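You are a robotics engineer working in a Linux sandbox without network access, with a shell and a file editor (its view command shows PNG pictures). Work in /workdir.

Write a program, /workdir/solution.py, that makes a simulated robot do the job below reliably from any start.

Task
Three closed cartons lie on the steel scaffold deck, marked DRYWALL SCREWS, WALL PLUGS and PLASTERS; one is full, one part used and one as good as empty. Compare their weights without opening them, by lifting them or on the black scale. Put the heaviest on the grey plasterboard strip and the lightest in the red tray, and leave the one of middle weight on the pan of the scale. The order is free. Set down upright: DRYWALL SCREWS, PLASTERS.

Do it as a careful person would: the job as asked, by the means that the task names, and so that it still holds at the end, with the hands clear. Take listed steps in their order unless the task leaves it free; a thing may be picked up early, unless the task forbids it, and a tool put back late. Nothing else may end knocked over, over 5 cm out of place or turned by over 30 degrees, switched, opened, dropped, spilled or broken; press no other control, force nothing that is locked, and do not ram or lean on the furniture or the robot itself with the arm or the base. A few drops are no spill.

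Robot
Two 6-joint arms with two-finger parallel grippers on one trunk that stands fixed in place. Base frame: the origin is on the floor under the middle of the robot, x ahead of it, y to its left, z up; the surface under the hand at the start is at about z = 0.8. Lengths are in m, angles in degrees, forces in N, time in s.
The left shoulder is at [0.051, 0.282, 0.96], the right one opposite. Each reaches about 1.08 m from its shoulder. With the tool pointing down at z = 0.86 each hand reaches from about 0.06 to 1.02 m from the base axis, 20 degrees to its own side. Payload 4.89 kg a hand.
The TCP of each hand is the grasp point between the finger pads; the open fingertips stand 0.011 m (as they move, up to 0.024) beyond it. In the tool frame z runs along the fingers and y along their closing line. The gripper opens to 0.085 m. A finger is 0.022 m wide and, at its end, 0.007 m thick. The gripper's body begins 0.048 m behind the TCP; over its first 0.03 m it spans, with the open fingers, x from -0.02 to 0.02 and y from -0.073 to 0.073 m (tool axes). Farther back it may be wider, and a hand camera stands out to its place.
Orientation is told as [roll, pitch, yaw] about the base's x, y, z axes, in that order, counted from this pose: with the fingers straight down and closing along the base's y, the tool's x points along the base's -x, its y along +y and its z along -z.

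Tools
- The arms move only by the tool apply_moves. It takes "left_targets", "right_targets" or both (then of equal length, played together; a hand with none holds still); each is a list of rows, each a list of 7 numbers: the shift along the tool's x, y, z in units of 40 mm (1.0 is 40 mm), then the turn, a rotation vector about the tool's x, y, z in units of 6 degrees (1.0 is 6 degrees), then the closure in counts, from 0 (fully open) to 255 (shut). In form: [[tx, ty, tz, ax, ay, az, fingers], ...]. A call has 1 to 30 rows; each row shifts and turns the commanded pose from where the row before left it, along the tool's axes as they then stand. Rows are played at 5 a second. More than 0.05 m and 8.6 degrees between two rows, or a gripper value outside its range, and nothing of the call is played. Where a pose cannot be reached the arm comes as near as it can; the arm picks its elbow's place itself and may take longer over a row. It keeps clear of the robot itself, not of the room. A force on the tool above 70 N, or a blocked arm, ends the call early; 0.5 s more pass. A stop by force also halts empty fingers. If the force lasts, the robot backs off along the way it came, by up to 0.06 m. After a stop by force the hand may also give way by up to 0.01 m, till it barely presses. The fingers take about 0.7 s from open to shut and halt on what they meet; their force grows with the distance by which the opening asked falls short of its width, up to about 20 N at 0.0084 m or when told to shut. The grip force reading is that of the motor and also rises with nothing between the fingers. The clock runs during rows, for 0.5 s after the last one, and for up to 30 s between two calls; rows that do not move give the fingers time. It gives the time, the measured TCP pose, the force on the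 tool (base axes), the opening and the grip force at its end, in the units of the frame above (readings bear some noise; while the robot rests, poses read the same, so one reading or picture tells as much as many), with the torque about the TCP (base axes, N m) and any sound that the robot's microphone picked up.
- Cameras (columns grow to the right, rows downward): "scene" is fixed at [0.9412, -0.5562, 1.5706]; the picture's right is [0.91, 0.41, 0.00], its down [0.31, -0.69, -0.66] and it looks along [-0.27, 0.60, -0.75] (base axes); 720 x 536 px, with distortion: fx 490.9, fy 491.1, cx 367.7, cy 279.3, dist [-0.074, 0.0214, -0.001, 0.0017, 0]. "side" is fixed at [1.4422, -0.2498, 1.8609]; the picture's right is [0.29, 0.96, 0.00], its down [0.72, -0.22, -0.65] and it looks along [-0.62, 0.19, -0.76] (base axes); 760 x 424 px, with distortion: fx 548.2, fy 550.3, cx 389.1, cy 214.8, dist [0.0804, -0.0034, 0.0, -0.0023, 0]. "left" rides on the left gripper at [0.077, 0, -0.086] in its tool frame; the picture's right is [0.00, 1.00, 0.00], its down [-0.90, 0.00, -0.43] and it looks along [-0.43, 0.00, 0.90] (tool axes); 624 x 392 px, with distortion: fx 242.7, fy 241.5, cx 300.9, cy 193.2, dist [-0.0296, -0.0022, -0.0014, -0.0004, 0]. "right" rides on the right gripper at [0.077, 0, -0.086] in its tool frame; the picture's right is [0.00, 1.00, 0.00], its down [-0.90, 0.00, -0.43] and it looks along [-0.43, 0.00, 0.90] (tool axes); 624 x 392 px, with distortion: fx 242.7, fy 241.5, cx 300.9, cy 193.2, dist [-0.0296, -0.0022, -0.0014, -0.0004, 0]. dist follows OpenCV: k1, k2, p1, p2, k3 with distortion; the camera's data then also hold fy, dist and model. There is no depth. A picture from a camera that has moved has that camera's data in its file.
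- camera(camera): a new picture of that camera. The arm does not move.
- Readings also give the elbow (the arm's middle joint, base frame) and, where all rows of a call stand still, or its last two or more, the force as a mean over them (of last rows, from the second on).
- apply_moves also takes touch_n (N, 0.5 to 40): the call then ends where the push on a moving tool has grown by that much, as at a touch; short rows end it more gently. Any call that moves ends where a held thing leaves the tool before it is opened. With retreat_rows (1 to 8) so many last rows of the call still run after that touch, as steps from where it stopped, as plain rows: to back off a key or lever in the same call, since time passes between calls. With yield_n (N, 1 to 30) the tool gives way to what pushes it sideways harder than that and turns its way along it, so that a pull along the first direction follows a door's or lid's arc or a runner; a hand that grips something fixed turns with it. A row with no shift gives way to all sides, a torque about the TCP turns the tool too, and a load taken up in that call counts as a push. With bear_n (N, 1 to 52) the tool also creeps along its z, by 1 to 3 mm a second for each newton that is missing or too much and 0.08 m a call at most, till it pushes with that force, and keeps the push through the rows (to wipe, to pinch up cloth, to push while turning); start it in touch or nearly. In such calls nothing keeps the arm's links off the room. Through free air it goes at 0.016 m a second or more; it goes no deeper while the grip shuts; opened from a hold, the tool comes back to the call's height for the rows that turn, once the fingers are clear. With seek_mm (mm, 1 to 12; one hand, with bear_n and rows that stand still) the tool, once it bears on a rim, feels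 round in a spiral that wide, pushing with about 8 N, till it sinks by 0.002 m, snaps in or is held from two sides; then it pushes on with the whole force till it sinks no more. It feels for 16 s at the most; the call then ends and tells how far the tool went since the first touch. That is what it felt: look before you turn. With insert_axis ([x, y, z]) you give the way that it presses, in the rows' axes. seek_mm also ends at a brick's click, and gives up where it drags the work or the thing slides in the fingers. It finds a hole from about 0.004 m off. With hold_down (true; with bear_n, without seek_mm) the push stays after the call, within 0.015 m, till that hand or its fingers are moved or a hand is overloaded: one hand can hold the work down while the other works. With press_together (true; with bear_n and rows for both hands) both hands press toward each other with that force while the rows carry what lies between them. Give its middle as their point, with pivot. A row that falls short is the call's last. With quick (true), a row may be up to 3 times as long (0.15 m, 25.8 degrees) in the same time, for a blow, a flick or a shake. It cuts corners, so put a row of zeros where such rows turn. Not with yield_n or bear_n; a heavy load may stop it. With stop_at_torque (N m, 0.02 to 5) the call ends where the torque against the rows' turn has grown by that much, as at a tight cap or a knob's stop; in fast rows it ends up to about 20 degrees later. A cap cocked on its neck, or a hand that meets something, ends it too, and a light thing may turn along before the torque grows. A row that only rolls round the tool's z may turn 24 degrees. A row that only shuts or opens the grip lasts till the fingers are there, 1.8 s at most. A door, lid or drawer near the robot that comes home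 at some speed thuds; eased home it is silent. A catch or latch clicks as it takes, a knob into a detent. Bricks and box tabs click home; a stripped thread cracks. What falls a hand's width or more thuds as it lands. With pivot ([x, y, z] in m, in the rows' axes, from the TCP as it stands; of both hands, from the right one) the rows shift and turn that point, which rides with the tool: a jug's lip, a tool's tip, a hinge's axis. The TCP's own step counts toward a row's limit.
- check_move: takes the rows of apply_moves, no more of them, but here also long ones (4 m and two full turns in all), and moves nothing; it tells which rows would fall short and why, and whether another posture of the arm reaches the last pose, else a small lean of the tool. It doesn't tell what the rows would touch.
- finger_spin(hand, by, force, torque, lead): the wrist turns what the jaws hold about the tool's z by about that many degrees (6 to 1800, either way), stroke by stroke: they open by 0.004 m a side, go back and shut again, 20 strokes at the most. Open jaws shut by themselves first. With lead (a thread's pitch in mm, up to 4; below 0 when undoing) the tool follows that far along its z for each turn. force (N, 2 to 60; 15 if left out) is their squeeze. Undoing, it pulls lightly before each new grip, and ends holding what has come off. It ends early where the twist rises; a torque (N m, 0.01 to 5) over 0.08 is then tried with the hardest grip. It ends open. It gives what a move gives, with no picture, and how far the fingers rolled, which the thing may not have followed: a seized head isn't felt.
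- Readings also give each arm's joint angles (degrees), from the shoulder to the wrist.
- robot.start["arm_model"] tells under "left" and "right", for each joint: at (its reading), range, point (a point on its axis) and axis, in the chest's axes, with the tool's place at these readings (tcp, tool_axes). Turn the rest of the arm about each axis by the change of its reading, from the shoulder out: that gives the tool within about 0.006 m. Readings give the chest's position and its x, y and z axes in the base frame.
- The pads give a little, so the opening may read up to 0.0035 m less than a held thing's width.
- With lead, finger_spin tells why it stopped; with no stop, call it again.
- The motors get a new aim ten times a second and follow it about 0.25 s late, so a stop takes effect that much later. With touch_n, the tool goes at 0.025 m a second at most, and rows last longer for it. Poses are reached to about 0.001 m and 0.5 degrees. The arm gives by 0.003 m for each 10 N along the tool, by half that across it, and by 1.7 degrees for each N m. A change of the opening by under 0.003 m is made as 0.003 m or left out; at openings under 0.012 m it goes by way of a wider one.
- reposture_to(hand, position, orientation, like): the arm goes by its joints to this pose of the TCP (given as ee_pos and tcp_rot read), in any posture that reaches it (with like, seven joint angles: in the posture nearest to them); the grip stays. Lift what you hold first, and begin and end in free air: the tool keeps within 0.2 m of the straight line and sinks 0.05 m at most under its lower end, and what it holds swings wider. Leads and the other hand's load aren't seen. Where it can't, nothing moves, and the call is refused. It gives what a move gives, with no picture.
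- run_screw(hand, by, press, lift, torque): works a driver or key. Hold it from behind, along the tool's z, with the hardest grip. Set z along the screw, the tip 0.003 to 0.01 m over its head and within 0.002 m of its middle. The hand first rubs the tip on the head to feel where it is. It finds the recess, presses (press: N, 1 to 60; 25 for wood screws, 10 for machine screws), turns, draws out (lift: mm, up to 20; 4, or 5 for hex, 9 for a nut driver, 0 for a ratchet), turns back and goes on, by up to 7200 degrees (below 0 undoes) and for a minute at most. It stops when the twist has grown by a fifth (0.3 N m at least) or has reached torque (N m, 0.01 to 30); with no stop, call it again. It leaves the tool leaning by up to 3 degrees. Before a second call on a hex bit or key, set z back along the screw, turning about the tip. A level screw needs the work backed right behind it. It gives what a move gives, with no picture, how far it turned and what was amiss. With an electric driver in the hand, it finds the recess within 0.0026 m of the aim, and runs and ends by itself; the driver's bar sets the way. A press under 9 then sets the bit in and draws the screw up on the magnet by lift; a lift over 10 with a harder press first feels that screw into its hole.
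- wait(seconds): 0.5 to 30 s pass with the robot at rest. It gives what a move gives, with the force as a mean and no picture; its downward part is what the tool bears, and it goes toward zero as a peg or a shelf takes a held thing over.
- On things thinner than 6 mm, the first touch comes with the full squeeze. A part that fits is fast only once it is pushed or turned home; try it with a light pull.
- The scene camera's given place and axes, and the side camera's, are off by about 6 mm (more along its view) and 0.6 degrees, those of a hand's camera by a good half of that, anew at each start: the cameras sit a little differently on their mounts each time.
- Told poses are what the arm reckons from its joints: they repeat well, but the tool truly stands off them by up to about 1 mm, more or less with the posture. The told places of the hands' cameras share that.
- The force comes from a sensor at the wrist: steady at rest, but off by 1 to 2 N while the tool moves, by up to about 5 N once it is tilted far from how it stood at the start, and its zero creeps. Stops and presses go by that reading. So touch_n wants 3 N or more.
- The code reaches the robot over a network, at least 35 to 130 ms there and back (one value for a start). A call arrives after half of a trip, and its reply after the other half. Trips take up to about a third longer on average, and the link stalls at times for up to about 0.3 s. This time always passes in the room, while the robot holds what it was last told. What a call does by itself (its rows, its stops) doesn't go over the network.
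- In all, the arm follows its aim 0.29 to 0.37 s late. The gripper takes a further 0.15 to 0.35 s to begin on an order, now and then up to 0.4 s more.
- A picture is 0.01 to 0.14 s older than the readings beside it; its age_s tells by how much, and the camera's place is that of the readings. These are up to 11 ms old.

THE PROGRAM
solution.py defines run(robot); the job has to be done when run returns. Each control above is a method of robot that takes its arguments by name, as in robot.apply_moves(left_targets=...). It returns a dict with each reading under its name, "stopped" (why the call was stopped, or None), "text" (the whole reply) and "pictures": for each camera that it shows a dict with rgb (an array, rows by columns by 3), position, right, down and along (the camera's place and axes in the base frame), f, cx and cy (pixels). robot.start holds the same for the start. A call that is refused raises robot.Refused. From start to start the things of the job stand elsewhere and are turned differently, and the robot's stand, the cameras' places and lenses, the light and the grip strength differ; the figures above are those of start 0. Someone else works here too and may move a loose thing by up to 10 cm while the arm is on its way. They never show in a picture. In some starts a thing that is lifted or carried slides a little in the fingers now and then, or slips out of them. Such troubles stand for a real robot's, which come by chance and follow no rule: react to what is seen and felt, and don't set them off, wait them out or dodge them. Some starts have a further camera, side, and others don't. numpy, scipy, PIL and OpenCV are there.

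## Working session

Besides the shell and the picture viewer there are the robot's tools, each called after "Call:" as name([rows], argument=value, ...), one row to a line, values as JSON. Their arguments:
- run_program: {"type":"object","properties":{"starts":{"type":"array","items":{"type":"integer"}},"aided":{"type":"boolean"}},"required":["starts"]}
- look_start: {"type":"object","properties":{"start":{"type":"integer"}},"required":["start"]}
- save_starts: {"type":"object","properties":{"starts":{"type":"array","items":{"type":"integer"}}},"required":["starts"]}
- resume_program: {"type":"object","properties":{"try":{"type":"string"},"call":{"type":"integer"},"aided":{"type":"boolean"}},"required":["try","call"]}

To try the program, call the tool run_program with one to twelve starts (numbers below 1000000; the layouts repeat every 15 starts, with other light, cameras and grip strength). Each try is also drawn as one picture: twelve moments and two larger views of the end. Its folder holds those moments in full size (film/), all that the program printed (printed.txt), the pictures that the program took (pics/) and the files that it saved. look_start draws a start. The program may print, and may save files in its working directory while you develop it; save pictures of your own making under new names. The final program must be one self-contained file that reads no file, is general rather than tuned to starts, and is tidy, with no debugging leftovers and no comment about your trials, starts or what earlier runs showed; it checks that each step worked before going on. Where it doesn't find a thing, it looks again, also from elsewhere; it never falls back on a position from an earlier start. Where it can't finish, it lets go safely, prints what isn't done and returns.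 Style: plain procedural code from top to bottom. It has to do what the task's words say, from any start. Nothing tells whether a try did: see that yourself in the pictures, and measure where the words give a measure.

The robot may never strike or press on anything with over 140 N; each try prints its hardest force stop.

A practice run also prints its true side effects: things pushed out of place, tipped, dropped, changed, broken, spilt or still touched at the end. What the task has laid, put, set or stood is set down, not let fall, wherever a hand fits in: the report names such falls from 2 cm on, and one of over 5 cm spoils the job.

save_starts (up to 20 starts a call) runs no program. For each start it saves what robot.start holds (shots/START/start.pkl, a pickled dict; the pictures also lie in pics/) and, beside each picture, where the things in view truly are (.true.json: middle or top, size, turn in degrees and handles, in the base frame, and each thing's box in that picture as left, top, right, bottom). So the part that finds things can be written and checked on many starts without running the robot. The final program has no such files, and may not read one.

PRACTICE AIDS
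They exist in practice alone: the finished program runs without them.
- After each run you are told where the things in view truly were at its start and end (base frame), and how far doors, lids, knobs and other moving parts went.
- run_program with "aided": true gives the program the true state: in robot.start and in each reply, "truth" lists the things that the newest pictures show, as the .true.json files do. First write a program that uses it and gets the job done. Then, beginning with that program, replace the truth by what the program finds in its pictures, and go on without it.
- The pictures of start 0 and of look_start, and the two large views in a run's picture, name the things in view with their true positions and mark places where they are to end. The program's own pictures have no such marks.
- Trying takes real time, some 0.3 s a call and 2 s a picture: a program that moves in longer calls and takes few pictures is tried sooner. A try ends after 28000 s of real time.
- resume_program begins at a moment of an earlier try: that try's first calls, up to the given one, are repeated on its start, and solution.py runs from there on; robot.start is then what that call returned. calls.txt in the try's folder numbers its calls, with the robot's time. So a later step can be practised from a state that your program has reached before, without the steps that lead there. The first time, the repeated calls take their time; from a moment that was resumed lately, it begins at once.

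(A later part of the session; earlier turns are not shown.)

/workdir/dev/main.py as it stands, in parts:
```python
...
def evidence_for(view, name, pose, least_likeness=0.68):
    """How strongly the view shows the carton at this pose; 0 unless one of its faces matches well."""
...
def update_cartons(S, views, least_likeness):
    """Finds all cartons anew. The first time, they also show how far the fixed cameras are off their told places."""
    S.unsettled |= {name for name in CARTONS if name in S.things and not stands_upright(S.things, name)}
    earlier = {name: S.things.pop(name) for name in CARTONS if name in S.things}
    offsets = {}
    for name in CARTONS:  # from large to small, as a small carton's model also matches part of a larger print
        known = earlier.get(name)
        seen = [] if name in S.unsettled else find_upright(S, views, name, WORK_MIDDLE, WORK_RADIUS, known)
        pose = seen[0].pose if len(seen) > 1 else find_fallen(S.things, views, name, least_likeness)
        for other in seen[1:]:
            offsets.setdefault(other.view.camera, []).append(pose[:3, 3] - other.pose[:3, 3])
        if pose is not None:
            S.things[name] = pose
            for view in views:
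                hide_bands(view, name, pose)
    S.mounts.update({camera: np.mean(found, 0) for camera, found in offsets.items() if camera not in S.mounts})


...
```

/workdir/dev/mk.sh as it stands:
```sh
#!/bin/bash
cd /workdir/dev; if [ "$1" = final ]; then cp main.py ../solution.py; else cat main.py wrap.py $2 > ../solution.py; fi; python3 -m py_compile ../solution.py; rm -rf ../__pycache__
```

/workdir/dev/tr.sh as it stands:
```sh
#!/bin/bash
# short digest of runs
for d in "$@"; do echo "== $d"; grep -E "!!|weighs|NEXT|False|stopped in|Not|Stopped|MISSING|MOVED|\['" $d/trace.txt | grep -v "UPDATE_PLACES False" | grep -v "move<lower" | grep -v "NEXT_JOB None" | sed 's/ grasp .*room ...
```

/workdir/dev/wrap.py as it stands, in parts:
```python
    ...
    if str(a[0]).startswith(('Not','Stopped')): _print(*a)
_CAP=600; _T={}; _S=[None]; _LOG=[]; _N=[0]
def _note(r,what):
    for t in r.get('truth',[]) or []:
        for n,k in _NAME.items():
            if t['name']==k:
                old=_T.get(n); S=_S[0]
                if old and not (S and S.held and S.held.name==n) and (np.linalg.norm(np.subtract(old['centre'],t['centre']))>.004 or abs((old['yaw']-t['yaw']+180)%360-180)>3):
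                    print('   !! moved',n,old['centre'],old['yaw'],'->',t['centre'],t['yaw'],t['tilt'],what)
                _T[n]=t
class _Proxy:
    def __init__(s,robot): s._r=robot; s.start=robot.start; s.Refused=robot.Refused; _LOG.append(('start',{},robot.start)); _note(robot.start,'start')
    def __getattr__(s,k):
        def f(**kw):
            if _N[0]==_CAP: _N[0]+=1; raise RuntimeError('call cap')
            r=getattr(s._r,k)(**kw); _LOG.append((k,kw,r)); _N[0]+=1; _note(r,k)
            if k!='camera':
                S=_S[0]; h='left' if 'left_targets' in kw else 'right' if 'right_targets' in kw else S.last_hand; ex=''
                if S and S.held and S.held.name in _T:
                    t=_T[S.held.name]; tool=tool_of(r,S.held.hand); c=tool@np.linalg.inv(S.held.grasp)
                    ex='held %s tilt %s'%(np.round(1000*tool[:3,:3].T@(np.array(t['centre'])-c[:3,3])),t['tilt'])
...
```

Call:
run_program(starts=[111,113,114,118], aided=true)

```text
start 111: the program ran to its end; ended at 313 s after 177 calls; force stops 0; side effects: none; picture: runs/016_start111/film.png
truly, at the start (base frame, m): drywall screw box middle [0.68, -0.061, 0.84], turned -2.0 degrees; plasterboard strip middle [0.873, -0.072, 0.81], turned -122.0 degrees; plaster box middle [0.718, 0.036, 0.83], turned -88.0 degrees; reject tray middle [0.88, -0.34, 0.825], turned 0.0 degrees; wall plug box middle [0.583, -0.229, 0.83], turned 19.0 degrees; bench scale pan top [0.67, 0.238, 0.818], turned 0.0 degrees; grinder wheel middle [0.685, -0.398, 0.851], turned to -0.0 degrees (shut 0.0, open 360.0); angle grinder switch middle [0.594, -0.498, 0.877], turned to -0.0 degrees (shut 0.0, open 60.0); angle grinder middle [0.596, -0.517, 0.836], turned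 67.0 degrees; bench scale middle [0.67, 0.22, 0.809], turned 0.0 degrees; bench scale tare button middle [0.725, 0.134, 0.819], slid to -0.0 (shut 0.0, open 0.002); grinding disc middle [0.772, -0.527, 0.803], turned 30.0 degrees; steel square middle [0.86, -0.164, 0.802], turned -22.0 degrees; battery pack middle [0.536, -0.623, 0.845], turned 67.0 degrees; tape measure middle [0.905, -0.554, 0.818], turned -40.0 degrees; pack A catch middle [0.516, -0.672, 0.844], turned to -0.0 degrees (shut 0.0, open 28.0)
truly, at the end (base frame, m): drywall screw box middle [0.876, -0.069, 0.856], turned 60.0 degrees; plasterboard strip middle [0.873, -0.072, 0.81], turned -122.0 degrees; plaster box middle [0.88, -0.342, 0.834], turned -89.0 degrees; reject tray middle [0.88, -0.34, 0.825], turned 0.0 degrees; wall plug box middle [0.671, 0.242, 0.848], turned 0.0 degrees; bench scale pan top [0.67, 0.238, 0.818], turned 0.0 degrees; bench scale middle [0.67, 0.22, 0.809], turned 0.0 degrees; grinder wheel middle [0.685, -0.398, 0.851], turned to -0.0 degrees (shut 0.0, open 360.0); bench scale tare button middle [0.725, 0.134, 0.819], slid to -0.0 (shut 0.0, open 0.002); angle grinder switch middle [0.594, -0.498, 0.877], turned to -0.0 degrees (shut 0.0, open 60.0); angle grinder middle [0.596, -0.517, 0.836], turned 67.0 degrees; cordless screwdriver chuck middle [0.796, 0.378, 0.824], turned to -0.0 degrees (shut 0.0, open 360.0); screwdriver direction switch middle [0.868, 0.331, 0.855], turned to -0.0 degrees (shut 0.0, open 60.0)
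truly, parts that move: grinder wheel turns from 0 (shut) to 360 (open) degrees: -0 at the start, -0 to -0 on the way, -0 at the end; angle grinder switch turns from 0 (shut) to 60 (open) degrees: -0 at the start, -0 to -0 on the way, -0 at the end; bench scale tare button slides from 0 (shut) to 2 (open) mm: -0 at the start, -0 to -0 on the way, -0 at the end; pack A catch turns from 0 (shut) to 28 (open) degrees: -0 at the start, -0 to -0 on the way, -0 at the end; screwdriver direction switch turns from 0 (shut) to 60 (open) degrees: -0 at the start, -0 to -0 on the way, -0 at the end; cordless screwdriver chuck turns from 0 (shut) to 360 (open) degrees: -0 at the start, -0 to -0 on the way, -0 at the end; cordless screwdriver run button slides from 0 (shut) to 4 (open) mm: -0 at the start, -0 to -0 on the way, -0 at the end

start 113: the program ran to its end; ended at 339 s after 190 calls; force stops 0; side effects: none; picture: runs/016_start113/film.png
truly, at the start (base frame, m): drywall screw box middle [0.514, 0.026, 0.84], turned 124.0 degrees; plasterboard strip middle [0.773, 0.028, 0.81], turned -122.0 degrees; plaster box middle [0.515, 0.151, 0.83], turned 9.0 degrees; reject tray middle [0.78, -0.24, 0.825], turned 0.0 degrees; wall plug box middle [0.492, -0.156, 0.83], turned -175.0 degrees; bench scale pan top [0.57, 0.338, 0.818], turned 0.0 degrees; bench scale tare button middle [0.625, 0.234, 0.819], slid to -0.0 (shut 0.0, open 0.002); grinder wheel middle [0.585, -0.298, 0.851], turned to -0.0 degrees (shut 0.0, open 360.0); bench scale middle [0.57, 0.32, 0.809], turned 0.0 degrees; angle grinder switch middle [0.494, -0.398, 0.877], turned to -0.0 degrees (shut 0.0, open 60.0); angle grinder middle [0.496, -0.417, 0.836], turned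 67.0 degrees; grinding disc middle [0.672, -0.427, 0.803], turned 30.0 degrees; screwdriver direction switch middle [0.768, 0.431, 0.855], turned to -0.0 degrees (shut 0.0, open 60.0); cordless screwdriver chuck middle [0.696, 0.478, 0.824], turned to -0.0 degrees (shut 0.0, open 360.0); steel square middle [0.76, -0.064, 0.802], turned -22.0 degrees; battery pack middle [0.436, -0.523, 0.845], turned 67.0 degrees
truly, at the end (base frame, m): drywall screw box middle [0.772, 0.023, 0.856], turned -120.0 degrees; plasterboard strip middle [0.773, 0.028, 0.81], turned -122.0 degrees; plaster box middle [0.784, -0.241, 0.834], turned 1.0 degrees; reject tray middle [0.78, -0.24, 0.825], turned 0.0 degrees; wall plug box middle [0.574, 0.336, 0.848], turned -179.0 degrees; bench scale pan top [0.57, 0.338, 0.818], turned 0.0 degrees; grinder wheel middle [0.585, -0.298, 0.851], turned to -0.0 degrees (shut 0.0, open 360.0); angle grinder switch middle [0.494, -0.398, 0.877], turned to -0.0 degrees (shut 0.0, open 60.0); bench scale tare button middle [0.625, 0.234, 0.819], slid to -0.0 (shut 0.0, open 0.002); bench scale middle [0.57, 0.32, 0.809], turned 0.0 degrees; angle grinder middle [0.496, -0.417, 0.836], turned 67.0 degrees; screwdriver direction switch middle [0.768, 0.431, 0.855], turned to -0.0 degrees (shut 0.0, open 60.0); grinding disc middle [0.672, -0.427, 0.803], turned 30.0 degrees; cordless screwdriver chuck middle [0.696, 0.478, 0.824], turned to -0.0 degrees (shut 0.0, open 360.0); steel square middle [0.76, -0.064, 0.802], turned -22.0 degrees; battery pack middle [0.436, -0.523, 0.845], turned 67.0 degrees
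truly, parts that move: bench scale tare button slides from 0 (shut) to 2 (open) mm: -0 at the start, -0 to -0 on the way, -0 at the end; grinder wheel turns from 0 (shut) to 360 (open) degrees: -0 at the start, -0 to -0 on the way, -0 at the end; angle grinder switch turns from 0 (shut) to 60 (open) degrees: -0 at the start, -0 to -0 on the way, -0 at the end; screwdriver direction switch turns from 0 (shut) to 60 (open) degrees: -0 at the start, -0 to -0 on the way, -0 at the end; cordless screwdriver chuck turns from 0 (shut) to 360 (open) degrees: -0 at the start, -0 to -0 on the way, -0 at the end; cordless screwdriver run button slides from 0 (shut) to 4 (open) mm: -0 at the start, -0 to -0 on the way, -0 at the end; pack A catch turns from 0 (shut) to 28 (open) degrees: -0 at the start, -0 to -0 on the way, -0 at the end

start 114: the program ran to its end; ended at 383 s after 207 calls; force stops 0; side effects: none; picture: runs/016_start114/film.png
truly, at the start (base frame, m): drywall screw box middle [0.566, -0.026, 0.84], turned -164.0 degrees; plasterboard strip middle [0.823, -0.022, 0.81], turned -122.0 degrees; plaster box middle [0.79, 0.201, 0.83], turned -31.0 degrees; reject tray middle [0.83, -0.29, 0.825], turned 0.0 degrees; wall plug box middle [0.656, -0.186, 0.83], turned -100.0 degrees; bench scale pan top [0.62, 0.288, 0.818], turned 0.0 degrees; grinder wheel middle [0.635, -0.348, 0.851], turned to -0.0 degrees (shut 0.0, open 360.0); angle grinder switch middle [0.544, -0.448, 0.877], turned to -0.0 degrees (shut 0.0, open 60.0); angle grinder middle [0.546, -0.467, 0.836], turned 67.0 degrees; bench scale middle [0.62, 0.27, 0.809], turned 0.0 degrees; bench scale tare button middle [0.675, 0.184, 0.819], slid to -0.0 (shut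 0.0, open 0.002); grinding disc middle [0.722, -0.477, 0.803], turned 30.0 degrees; battery pack middle [0.486, -0.573, 0.845], turned 67.0 degrees; cordless screwdriver chuck middle [0.746, 0.428, 0.824], turned to -0.0 degrees (shut 0.0, open 360.0); pack A catch middle [0.466, -0.622, 0.844], turned to -0.0 degrees (shut 0.0, open 28.0); screwdriver direction switch middle [0.818, 0.381, 0.855], turned to -0.0 degrees (shut 0.0, open 60.0)
truly, at the end (base frame, m): drywall screw box middle [0.822, -0.024, 0.856], turned -121.0 degrees; plasterboard strip middle [0.823, -0.022, 0.81], turned -122.0 degrees; plaster box middle [0.832, -0.289, 0.834], turned 0.0 degrees; reject tray middle [0.83, -0.29, 0.825], turned 0.0 degrees; wall plug box middle [0.621, 0.286, 0.848], turned -89.0 degrees; bench scale pan top [0.62, 0.288, 0.818], turned 0.0 degrees; grinder wheel middle [0.635, -0.348, 0.851], turned to -0.0 degrees (shut 0.0, open 360.0); bench scale middle [0.62, 0.27, 0.809], turned 0.0 degrees; bench scale tare button middle [0.675, 0.184, 0.819], slid to -0.0 (shut 0.0, open 0.002); angle grinder switch middle [0.544, -0.448, 0.877], turned to -0.0 degrees (shut 0.0, open 60.0); angle grinder middle [0.546, -0.467, 0.836], turned 67.0 degrees; screwdriver direction switch middle [0.818, 0.381, 0.855], turned to -0.0 degrees (shut 0.0, open 60.0); cordless screwdriver chuck middle [0.746, 0.428, 0.824], turned to -0.0 degrees (shut 0.0, open 360.0); steel square middle [0.81, -0.114, 0.802], turned -22.0 degrees
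truly, parts that move: grinder wheel turns from 0 (shut) to 360 (open) degrees: -0 at the start, -0 to -0 on the way, -0 at the end; angle grinder switch turns from 0 (shut) to 60 (open) degrees: -0 at the start, -0 to -0 on the way, -0 at the end; bench scale tare button slides from 0 (shut) to 2 (open) mm: -0 at the start, -0 to -0 on the way, -0 at the end; cordless screwdriver chuck turns from 0 (shut) to 360 (open) degrees: -0 at the start, -0 to -0 on the way, -0 at the end; pack A catch turns from 0 (shut) to 28 (open) degrees: -0 at the start, -0 to -0 on the way, -0 at the end; screwdriver direction switch turns from 0 (shut) to 60 (open) degrees: -0 at the start, -0 to -0 on the way, -0 at the end; cordless screwdriver run button slides from 0 (shut) to 4 (open) mm: -0 at the start, -0 to -0 on the way, -0 at the end

start 118: the program ran to its end; ended at 368 s after 206 calls; force stops 0; side effects: none; picture: runs/016_start118/film.png
truly, at the start (base frame, m): drywall screw box middle [0.615, -0.007, 0.84], turned -140.0 degrees; plasterboard strip middle [0.873, -0.022, 0.81], turned -122.0 degrees; plaster box middle [0.65, 0.1, 0.83], turned 0.0 degrees; reject tray middle [0.88, -0.29, 0.825], turned 0.0 degrees; wall plug box middle [0.63, -0.183, 0.83], turned 117.0 degrees; bench scale pan top [0.67, 0.288, 0.818], turned 0.0 degrees; grinder wheel middle [0.685, -0.348, 0.851], turned to -0.0 degrees (shut 0.0, open 360.0); angle grinder switch middle [0.594, -0.448, 0.877], turned to -0.0 degrees (shut 0.0, open 60.0); angle grinder middle [0.596, -0.467, 0.836], turned 67.0 degrees; bench scale middle [0.67, 0.27, 0.809], turned 0.0 degrees; bench scale tare button middle [0.725, 0.184, 0.819], slid to -0.0 (shut 0.0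, open 0.002); battery pack middle [0.536, -0.573, 0.845], turned 67.0 degrees; grinding disc middle [0.772, -0.477, 0.803], turned 30.0 degrees
truly, at the end (base frame, m): drywall screw box middle [0.875, -0.02, 0.856], turned -120.0 degrees; plasterboard strip middle [0.873, -0.022, 0.81], turned -122.0 degrees; plaster box middle [0.884, -0.29, 0.834], turned 1.0 degrees; reject tray middle [0.88, -0.29, 0.825], turned 0.0 degrees; wall plug box middle [0.673, 0.292, 0.848], turned 90.0 degrees; bench scale pan top [0.67, 0.288, 0.818], turned 0.0 degrees; grinder wheel middle [0.685, -0.348, 0.851], turned to -0.0 degrees (shut 0.0, open 360.0); angle grinder switch middle [0.594, -0.448, 0.877], turned to -0.0 degrees (shut 0.0, open 60.0); bench scale middle [0.67, 0.27, 0.809], turned 0.0 degrees; bench scale tare button middle [0.725, 0.184, 0.819], slid to -0.0 (shut 0.0, open 0.002); angle grinder middle [0.596, -0.467, 0.836], turned 67.0 degrees
truly, parts that move: grinder wheel turns from 0 (shut) to 360 (open) degrees: -0 at the start, -0 to -0 on the way, -0 at the end; angle grinder switch turns from 0 (shut) to 60 (open) degrees: -0 at the start, -0 to -0 on the way, -0 at the end; bench scale tare button slides from 0 (shut) to 2 (open) mm: -0 at the start, -0 to -0 on the way, -0 at the end; screwdriver direction switch turns from 0 (shut) to 60 (open) degrees: -0 at the start, -0 to -0 on the way, -0 at the end; cordless screwdriver chuck turns from 0 (shut) to 360 (open) degrees: -0 at the start, -0 to -0 on the way, -0 at the end; cordless screwdriver run button slides from 0 (shut) to 4 (open) mm: -0 at the start, -0 to -0 on the way, -0 at the end; pack A catch turns from 0 (shut) to 28 (open) degrees: -0 at the start, -0 to -0 on the way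, -0 at the end
```

```bash
cd /workdir/dev; ./tr.sh ../runs/016_* | grep -v "weighs\|cost" | cut -c1-220
```

```text
== ../runs/016_start111
  43 85.3 r move<move_up<lift_and_weigh [0.7195, 0.0374, 0.8614] [0.0, -0.1, -88.2] F [0.0, 0.4, 0.4] w 0.0395 4.6 held [-1.  0. 26.] tilt 0 stopped in row 5 (right hand): the force on the tool change
LIFT_AND_WEIGH False 0.0s
== ../runs/016_start113
   !! moved WALL PLUGS [0.492, -0.156, 0.83] -175.0 -> [0.545, -0.181, 0.83] -175.0 0 apply_moves
   !! moved WALL PLUGS [0.545, -0.181, 0.83] -175.0 -> [0.55, -0.184, 0.83] -175.0 0 camera
APPROACH False 0.6s
   !! moved WALL PLUGS [0.55, -0.184, 0.83] -175.0 -> [0.558, -0.188, 0.83] -175.0 0 apply_moves
APPROACH False 0.4s
  21 41.7 r move<take_hold [0.5581, -0.1866, 0.8328] [-0.3, 0.1, 4.7] F [0.0, 0.3, 0.2] w 0.0853 0.0  stopped in row 24 (right hand): the force on the tool changed by as mu 
  114 199.2 r move<travel<carry [0.6032, -0.0474, 0.8946] [0.1, 0.2, 5.3] F [-0.2, 0.1, -0.2] w 0.0367 0.0 held [ 1.  7. 59.] tilt 0 stopped in row 12 (right hand): the held thing left the tool; the c
SET_DOWN False 0.1s
LOWER False 0.0591 0.0s
PUT_BACK False 0.0s
  158 294.9 l move<take_hold [0.5563, -0.1885, 0.8342] [-0.3, -0.5, 4.2] F [0.1, 0.1, 0.5] w 0.0853 0.0  stopped in row 23 (left hand): the force on the tool changed by as muc 
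== ../runs/016_start114
  86 158.5 l move<travel<carry [0.569, -0.0255, 0.926] [-0.1, -0.2, 16.6] F [-0.5, -0.3, 0.1] w 0.0644 0.1 held [-0. -6. 76.] tilt 0 stopped in row 5 (left hand): the held thing left the tool; the com
SET_DOWN False 0.2s
LOWER False 0.0759 0.0s
PUT_BACK False 0.0s
== ../runs/016_start118
  83 152.7 r move<move_up<lift_and_weigh [0.6154, -0.0059, 0.8846] [0.2, -15.2, 40.8] F [-0.2, -0.9, 0.1] w 0.0739 26.0 held [10. -1. 33.] tilt 0 stopped in row 1 (right hand): the force on the tool c
LIFT_AND_WEIGH False 0.0s
  158 281.6 l move<travel<carry [0.6297, -0.1862, 0.9076] [0.1, 0.1, -62.7] F [-0.9, -0.1, 0.0] w 0.0676 0.1 held [ 2.  0. 77.] tilt 0 stopped in row 6 (left hand): the held thing left the tool; the c
SET_DOWN False 0.1s
LOWER False 0.0775 0.0s
PUT_BACK False 0.0s
```

Call:
resume_program(try="014_start111", call=138, aided=true)

```text
start 111: the program crashed; ended at 264 s after 8 calls; force stops 0; side effects: dressing tipped; picture: runs/017_start111/film.png
truly, at the start (base frame, m): drywall screw box middle [0.68, -0.061, 0.84], turned -2.0 degrees; plasterboard strip middle [0.873, -0.072, 0.81], turned -122.0 degrees; plaster box middle [0.718, 0.036, 0.83], turned -88.0 degrees; reject tray middle [0.88, -0.34, 0.825], turned 0.0 degrees; wall plug box middle [0.583, -0.229, 0.83], turned 19.0 degrees; bench scale pan top [0.67, 0.238, 0.818], turned 0.0 degrees; grinder wheel middle [0.685, -0.398, 0.851], turned to -0.0 degrees (shut 0.0, open 360.0); angle grinder switch middle [0.594, -0.498, 0.877], turned to -0.0 degrees (shut 0.0, open 60.0); angle grinder middle [0.596, -0.517, 0.836], turned 67.0 degrees; bench scale middle [0.67, 0.22, 0.809], turned 0.0 degrees; bench scale tare button middle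 [0.725, 0.134, 0.819], slid to -0.0 (shut 0.0, open 0.002); grinding disc middle [0.772, -0.527, 0.803], turned 30.0 degrees; steel square middle [0.86, -0.164, 0.802], turned -22.0 degrees; battery pack middle [0.536, -0.623, 0.845], turned 67.0 degrees; tape measure middle [0.905, -0.554, 0.818], turned -40.0 degrees; pack A catch middle [0.516, -0.672, 0.844], turned to -0.0 degrees (shut 0.0, open 28.0)
truly, at the end (base frame, m): drywall screw box middle [0.876, -0.068, 0.856], turned 59.0 degrees; plasterboard strip middle [0.873, -0.072, 0.81], turned -122.0 degrees; plaster box middle [0.88, -0.307, 0.844], turned -170.0 degrees; reject tray middle [0.884, -0.346, 0.825], turned 1.0 degrees; wall plug box middle [0.583, -0.231, 0.83], turned 18.0 degrees; bench scale pan top [0.67, 0.238, 0.818], turned 0.0 degrees; bench scale middle [0.67, 0.22, 0.809], turned 0.0 degrees; grinder wheel middle [0.685, -0.398, 0.851], turned to -0.0 degrees (shut 0.0, open 360.0); bench scale tare button middle [0.725, 0.134, 0.819], slid to -0.0 (shut 0.0, open 0.002); angle grinder switch middle [0.594, -0.498, 0.877], turned to -0.0 degrees (shut 0.0, open 60.0); angle grinder middle [0.596, -0.517, 0.836], turned 67.0 degrees; cordless screwdriver chuck middle [0.796, 0.378, 0.824], turned to -0.0 degrees (shut 0.0, open 360.0); screwdriver direction switch middle [0.868, 0.331, 0.855], turned to -0.0 degrees (shut 0.0, open 60.0)
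truly, parts that move: grinder wheel turns from 0 (shut) to 360 (open) degrees: -0 at the start, -0 to -0 on the way, -0 at the end; angle grinder switch turns from 0 (shut) to 60 (open) degrees: -0 at the start, -0 to -0 on the way, -0 at the end; bench scale tare button slides from 0 (shut) to 2 (open) mm: -0 at the start, -0 to -0 on the way, -0 at the end; pack A catch turns from 0 (shut) to 28 (open) degrees: -0 at the start, -0 to -0 on the way, -0 at the end; screwdriver direction switch turns from 0 (shut) to 60 (open) degrees: -0 at the start, -0 to -0 on the way, -0 at the end; cordless screwdriver chuck turns from 0 (shut) to 360 (open) degrees: -0 at the start, -0 to -0 on the way, -0 at the end; cordless screwdriver run button slides from 0 (shut) to 4 (open) mm: -0 at the start, -0 to -0 on the way, -0 at the end
Traceback (most recent call last):
  File "solution.py", line 1161, in run
    try: _run(_Proxy(robot))
         ~~~~^^^^^^^^^^^^^^^
  File "solution.py", line 1073, in run
    survey(S)
    ~~~~~~^^^
  File "solution.py", line 1145, in _g
    _S[0]=S; t0=_time.process_time(); r=f(S,*a,**k); m=after(S,r,*a)
                                        ~^^^^^^^^^^
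  File "solution.py", line 738, in survey
    own = [(hand, S.robot.start['pictures'][hand], S.robot.start)] + [p for p in pictures if p[0] == hand]
                  ~~~~~~~~~~~~~~~~~~~~~~~~~^^^^^^
KeyError: 'right'
```

```bash
cd /workdir/dev; python3 - <<'E'
s=open('wrap.py').read()
a="    def __init__(s,robot): s._r=robot; s.start=robot.start; s.Refused=robot.Refused; _LOG.append(('start',{},robot.start)); _note(robot.start,'start')\n"
b='''    def __init__(s,robot):
        s._r=robot; s.start=robot.start; s.Refused=robot.Refused
        if len(s.start.get('pictures') or {})<3:
            s.start=dict(robot.wait(seconds=0.5)); s.start['pictures']={}; s.start['truth']=[]
            for c in ('scene','side','left','right'):
                try: r=robot.camera(camera=c); s.start['pictures'][c]=r['pictures'][c]; s.start['truth']+=r.get('truth',[]) or []
                except robot.Refused: pass
        _LOG.append(('start',{},s.start)); _note(s.start,'start')
'''
assert a in s
open('wrap.py','w').write(s.replace(a,b))
E
./mk.sh dev
```

```text
(no output)
```

Call:
resume_program(try="014_start111", call=138, aided=true)

```text
start 111: the program ran to its end; ended at 2143 s after 605 calls; force stops 0; side effects: dressing tipped; picture: runs/018_start111/film.png
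truly, at the start (base frame, m): drywall screw box middle [0.68, -0.061, 0.84], turned -2.0 degrees; plasterboard strip middle [0.873, -0.072, 0.81], turned -122.0 degrees; plaster box middle [0.718, 0.036, 0.83], turned -88.0 degrees; reject tray middle [0.88, -0.34, 0.825], turned 0.0 degrees; wall plug box middle [0.583, -0.229, 0.83], turned 19.0 degrees; bench scale pan top [0.67, 0.238, 0.818], turned 0.0 degrees; grinder wheel middle [0.685, -0.398, 0.851], turned to -0.0 degrees (shut 0.0, open 360.0); angle grinder switch middle [0.594, -0.498, 0.877], turned to -0.0 degrees (shut 0.0, open 60.0); angle grinder middle [0.596, -0.517, 0.836], turned 67.0 degrees; bench scale middle [0.67, 0.22, 0.809], turned 0.0 degrees; bench scale tare button middle [0.725, 0.134, 0.819], slid to -0.0 (shut 0.0, open 0.002); grinding disc middle [0.772, -0.527, 0.803], turned 30.0 degrees; steel square middle [0.86, -0.164, 0.802], turned -22.0 degrees; battery pack middle [0.536, -0.623, 0.845], turned 67.0 degrees; tape measure middle [0.905, -0.554, 0.818], turned -40.0 degrees; pack A catch middle [0.516, -0.672, 0.844], turned to -0.0 degrees (shut 0.0, open 28.0)
truly, at the end (base frame, m): drywall screw box middle [0.876, -0.068, 0.856], turned 59.0 degrees; plasterboard strip middle [0.873, -0.072, 0.81], turned -122.0 degrees; plaster box middle [0.88, -0.307, 0.844], turned -170.0 degrees; reject tray middle [0.884, -0.346, 0.825], turned 1.0 degrees; wall plug box middle [0.584, -0.231, 0.83], turned 18.0 degrees; bench scale pan top [0.67, 0.238, 0.818], turned 0.0 degrees; angle grinder switch middle [0.594, -0.498, 0.877], turned to -0.0 degrees (shut 0.0, open 60.0); grinder wheel middle [0.685, -0.398, 0.851], turned to -0.0 degrees (shut 0.0, open 360.0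); angle grinder middle [0.596, -0.517, 0.836], turned 67.0 degrees; battery pack middle [0.536, -0.623, 0.845], turned 67.0 degrees; cordless screwdriver chuck middle [0.796, 0.378, 0.824], turned to -0.0 degrees (shut 0.0, open 360.0); safety glasses middle [0.68, 0.618, 0.813], turned 0.0 degrees; bench scale middle [0.67, 0.22, 0.809], turned 0.0 degrees; grinding disc middle [0.772, -0.527, 0.803], turned 30.0 degrees; pack A catch middle [0.516, -0.672, 0.844], turned to -0.0 degrees (shut 0.0, open 28.0); screwdriver direction switch middle [0.868, 0.331, 0.855], turned to -0.0 degrees (shut 0.0, open 60.0)
truly, parts that move: grinder wheel turns from 0 (shut) to 360 (open) degrees: -0 at the start, -0 to -0 on the way, -0 at the end; angle grinder switch turns from 0 (shut) to 60 (open) degrees: -0 at the start, -0 to -0 on the way, -0 at the end; bench scale tare button slides from 0 (shut) to 2 (open) mm: -0 at the start, -0 to -0 on the way, -0 at the end; pack A catch turns from 0 (shut) to 28 (open) degrees: -0 at the start, -0 to -0 on the way, -0 at the end; cordless screwdriver chuck turns from 0 (shut) to 360 (open) degrees: -0 at the start, -0 to -0 on the way, -0 at the end; screwdriver direction switch turns from 0 (shut) to 60 (open) degrees: -0 at the start, -0 to -0 on the way, -0 at the end; cordless screwdriver run button slides from 0 (shut) to 4 (open) mm: -0 at the start, -0 to -0 on the way, -0 at the end
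Stopped early: call cap
Not done: DRYWALL SCREWS is not sorted, as not all cartons were weighed
Not done: WALL PLUGS is not sorted, as not all cartons were weighed
Not done: PLASTERS was not found
Not done: plasterboard strip was not found
```

```bash
cd /workdir/dev; grep -E "SURVEY|NEXT|False|weighs|!!" ../runs/018_start111/trace.txt | cut -c1-260 | head -60
```

```text
SURVEY DRYWAL [  6.1 -10.  -16. ] y1.2 t0/1 | WALL P [1.5 0.4 0. ] y0.0 t0/0 | PLASTE MISSING | plaste MISSING | scale [1.2 2.3 0. ] y0.0 t0/0 | red tr [-0.5  1.2  0. ] y1.7 t0/0 123.9s
NEXT_JOB WALL PLUGS right -> None goal [ 0.585 -0.231  0.83 ] tool [ 0. -0. 18.] cost 0.34 grasp [0. 0. 0.] room 0.0145 0.0s
LIFT_AND_WEIGH WALL P weighs 5.0 0.0s
NEXT_JOB DRYWALL SCREWS right -> None goal [ 0.882 -0.078  0.84 ] tool [ 0. -0. 60.] cost 0.85 grasp [-0.008  0.     0.01 ] room 0.0345 0.0s
LOOK_CLOSELY False DRYWAL [  6.1 -10.  -16. ] y1.2 t0/1 | WALL P [ 0.6 -1.5  0. ] y-0.1 t0/0 | PLASTE MISSING 0.4s
SURVEY DRYWAL [  6.   -9.7 -16. ] y1.2 t0/1 | WALL P [ 1.  -0.2  0. ] y-0.2 t0/0 | PLASTE MISSING | plaste MISSING | scale [1.2 2.3 0. ] y0.0 t0/0 | red tr [-0.5  1.2  0. ] y1.7 t0/0 127.1s
APPROACH False 127.5s
NEXT_JOB DRYWALL SCREWS right -> None goal [ 0.882 -0.078  0.84 ] tool [ 0. -0. 60.] cost 0.85 grasp [-0.008  0.     0.01 ] room 0.0345 0.0s
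LOOK_CLOSELY False DRYWAL [  6.   -9.7 -16. ] y1.2 t0/1 | WALL P [ 1.  -0.2  0. ] y-0.2 t0/0 | PLASTE MISSING 0.4s
SURVEY DRYWAL [  6.4 -10.3 -16. ] y1.2 t0/1 | WALL P [ 0.9 -0.6  0. ] y-0.1 t0/0 | PLASTE [ 1.8 -1.4 -1.6] y-10.8 t90/90 | plaste MISSING | scale [1.2 2.3 0. ] y0.0 t0/0 | red tr [-0.5  1.2  0. ] y1.7 t0/0 118.3s
APPROACH False 118.7s
NEXT_JOB DRYWALL SCREWS right -> None goal [ 0.882 -0.078  0.84 ] tool [ 0. -0. 60.] cost 0.85 grasp [-0.008  0.     0.01 ] room 0.0345 0.0s
LOOK_CLOSELY False DRYWAL [  6.4 -10.3 -16. ] y1.2 t0/1 | WALL P [ 0.9 -0.6  0. ] y-0.1 t0/0 | PLASTE [ 1.8 -1.4 -1.6] y-10.8 t90/90 0.3s
SURVEY DRYWAL [  6.2 -10.1 -16. ] y1.2 t0/1 | WALL P [ 1.  -0.2  0. ] y-0.2 t0/0 | PLASTE [ 1.4 -2.  -1. ] y167.1 t90/90 | plaste MISSING | scale [1.2 2.3 0. ] y0.0 t0/0 | red tr [-0.5  1.2  0. ] y1.7 t0/0 110.4s
APPROACH False 110.8s
NEXT_JOB DRYWALL SCREWS right -> None goal [ 0.882 -0.078  0.84 ] tool [ 0. -0. 60.] cost 0.85 grasp [-0.008  0.     0.01 ] room 0.0345 0.0s
LOOK_CLOSELY False DRYWAL [  6.2 -10.1 -16. ] y1.2 t0/1 | WALL P [ 1.  -0.2  0. ] y-0.2 t0/0 | PLASTE [ 1.4 -2.  -1. ] y167.1 t90/90 0.4s
SURVEY DRYWAL [  6.1  -9.7 -16. ] y1.2 t0/1 | WALL P [ 1.1 -0.3  0. ] y-0.1 t0/0 | PLASTE MISSING | plaste MISSING | scale [1.2 2.3 0. ] y0.0 t0/0 | red tr [-0.5  1.2  0. ] y1.7 t0/0 111.9s
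APPROACH False 112.3s
NEXT_JOB DRYWALL SCREWS right -> None goal [ 0.882 -0.078  0.84 ] tool [ 0. -0. 60.] cost 0.85 grasp [-0.008  0.     0.01 ] room 0.0345 0.0s
LOOK_CLOSELY False DRYWAL [  6.1  -9.7 -16. ] y1.2 t0/1 | WALL P [ 1.1 -0.3  0. ] y-0.1 t0/0 | PLASTE MISSING 0.4s
SURVEY DRYWAL [  6.1  -9.8 -16. ] y1.2 t0/1 | WALL P [ 1.1 -0.3  0. ] y-0.2 t0/0 | PLASTE MISSING | plaste MISSING | scale [1.2 2.3 0. ] y0.0 t0/0 | red tr [-0.5  1.2  0. ] y1.7 t0/0 109.1s
APPROACH False 109.5s
NEXT_JOB DRYWALL SCREWS right -> None goal [ 0.882 -0.078  0.84 ] tool [ 0. -0. 60.] cost 0.85 grasp [-0.008  0.     0.01 ] room 0.0345 0.0s
LOOK_CLOSELY False DRYWAL [  6.1  -9.8 -16. ] y1.2 t0/1 | WALL P [ 1.1 -0.3  0. ] y-0.2 t0/0 | PLASTE MISSING 0.3s
SURVEY DRYWAL [  6.4  -9.8 -16. ] y1.2 t0/1 | WALL P [ 0.9 -0.1  0. ] y-0.2 t0/0 | PLASTE [ 2.1 -1.5 -1.5] y167.0 t90/90 | plaste MISSING | scale [1.2 2.3 0. ] y0.0 t0/0 | red tr [-0.5  1.2  0. ] y1.7 t0/0 111.2s
APPROACH False 111.6s
NEXT_JOB DRYWALL SCREWS right -> None goal [ 0.882 -0.078  0.84 ] tool [ 0. -0. 60.] cost 0.85 grasp [-0.008  0.     0.01 ] room 0.0345 0.0s
LOOK_CLOSELY False DRYWAL [  6.4  -9.8 -16. ] y1.2 t0/1 | WALL P [ 0.9 -0.1  0. ] y-0.2 t0/0 | PLASTE [ 2.1 -1.5 -1.5] y167.0 t90/90 0.4s
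SURVEY DRYWAL [  6.4  -9.8 -16. ] y1.2 t0/1 | WALL P [ 1.  -0.5  0. ] y-0.1 t0/0 | PLASTE [ 1.9 -0.3  0.1] y167.1 t89/90 | plaste MISSING | scale [1.2 2.3 0. ] y0.0 t0/0 | red tr [-0.5  1.2  0. ] y1.7 t0/0 102.7s
APPROACH False 103.1s
NEXT_JOB DRYWALL SCREWS right -> None goal [ 0.882 -0.078  0.84 ] tool [ 0. -0. 60.] cost 0.85 grasp [-0.008  0.     0.01 ] room 0.0345 0.0s
LOOK_CLOSELY False DRYWAL [  6.4  -9.8 -16. ] y1.2 t0/1 | WALL P [ 1.  -0.5  0. ] y-0.1 t0/0 | PLASTE [ 1.9 -0.3  0.1] y167.1 t89/90 0.3s
SURVEY DRYWAL [  6.1 -10.1 -16. ] y1.2 t0/1 | WALL P [ 0.8 -0.1  0. ] y-0.2 t0/0 | PLASTE [ 1.2 -0.7  0.5] y169.1 t90/90 | plaste MISSING | scale [1.2 2.3 0. ] y0.0 t0/0 | red tr [-0.5  1.2  0. ] y1.7 t0/0 97.9s
APPROACH False 98.3s
NEXT_JOB DRYWALL SCREWS right -> None goal [ 0.882 -0.078  0.84 ] tool [ 0. -0. 60.] cost 0.85 grasp [-0.008  0.     0.01 ] room 0.0345 0.0s
LOOK_CLOSELY False DRYWAL [  6.1 -10.1 -16. ] y1.2 t0/1 | WALL P [ 0.8 -0.1  0. ] y-0.2 t0/0 | PLASTE [ 1.2 -0.7  0.5] y169.1 t90/90 0.3s
SURVEY DRYWAL [  6.2  -9.9 -16. ] y1.2 t0/1 | WALL P [ 1.  -0.2  0. ] y-0.2 t0/0 | PLASTE [ 2.9 -1.3 -1.9] y169.6 t90/90 | plaste MISSING | scale [1.2 2.3 0. ] y0.0 t0/0 | red tr [-0.5  1.2  0. ] y1.7 t0/0 106.8s
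APPROACH False 107.2s
NEXT_JOB DRYWALL SCREWS right -> None goal [ 0.882 -0.078  0.84 ] tool [ 0. -0. 60.] cost 0.85 grasp [-0.008  0.     0.01 ] room 0.0345 0.0s
LOOK_CLOSELY False DRYWAL [  6.2  -9.9 -16. ] y1.2 t0/1 | WALL P [ 1.  -0.2  0. ] y-0.2 t0/0 | PLASTE [ 2.9 -1.3 -1.9] y169.6 t90/90 0.4s
SURVEY DRYWAL [  6.1 -10.  -16. ] y1.2 t0/1 | WALL P [ 0.9 -0.4  0. ] y-0.2 t0/0 | PLASTE MISSING | plaste MISSING | scale [1.2 2.3 0. ] y0.0 t0/0 | red tr [-0.5  1.2  0. ] y1.7 t0/0 101.5s
APPROACH False 101.9s
NEXT_JOB DRYWALL SCREWS right -> None goal [ 0.882 -0.078  0.84 ] tool [ 0. -0. 60.] cost 0.85 grasp [-0.008  0.     0.01 ] room 0.0345 0.0s
LOOK_CLOSELY False DRYWAL [  6.1 -10.  -16. ] y1.2 t0/1 | WALL P [ 0.9 -0.4  0. ] y-0.2 t0/0 | PLASTE MISSING 0.3s
SURVEY DRYWAL [  6.1  -9.8 -16. ] y1.2 t0/1 | WALL P [ 0.7 -0.5  0. ] y-0.2 t0/0 | PLASTE MISSING | plaste MISSING | scale [1.2 2.3 0. ] y0.0 t0/0 | red tr [-0.5  1.2  0. ] y1.7 t0/0 103.3s
APPROACH False 103.6s
NEXT_JOB DRYWALL SCREWS right -> None goal [ 0.882 -0.078  0.84 ] tool [ 0. -0. 60.] cost 0.85 grasp [-0.008  0.     0.01 ] room 0.0345 0.0s
LOOK_CLOSELY False DRYWAL [  6.1  -9.8 -16. ] y1.2 t0/1 | WALL P [ 0.7 -0.5  0. ] y-0.2 t0/0 | PLASTE MISSING 0.4s
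```

```bash
cd /workdir/dev; python3 - <<'E'
s=open('main.py').read()
def rep(a,b):
    global s
    assert s.count(a)==1,(s.count(a),a)
    s=s.replace(a,b)
rep("""        for other in seen[1:]:
            offsets.setdefault(other.view.camera, []).append(pose[:3, 3] - other.pose[:3, 3])
        if pose is not None:
""","""        for other in seen[1:]:
            offsets.setdefault(other.view.camera, []).append(pose[:3, 3] - other.pose[:3, 3])
        if pose is None and known is not None and any(evidence_for(view, name, known, 0.75) > 4 for view in views):
            pose = known
        if pose is not None:
""")
open('main.py','w').write(s)
E
sed -i 's/_CAP=600/_CAP=480/' wrap.py; ./mk.sh dev
```

```text
(no output)
```

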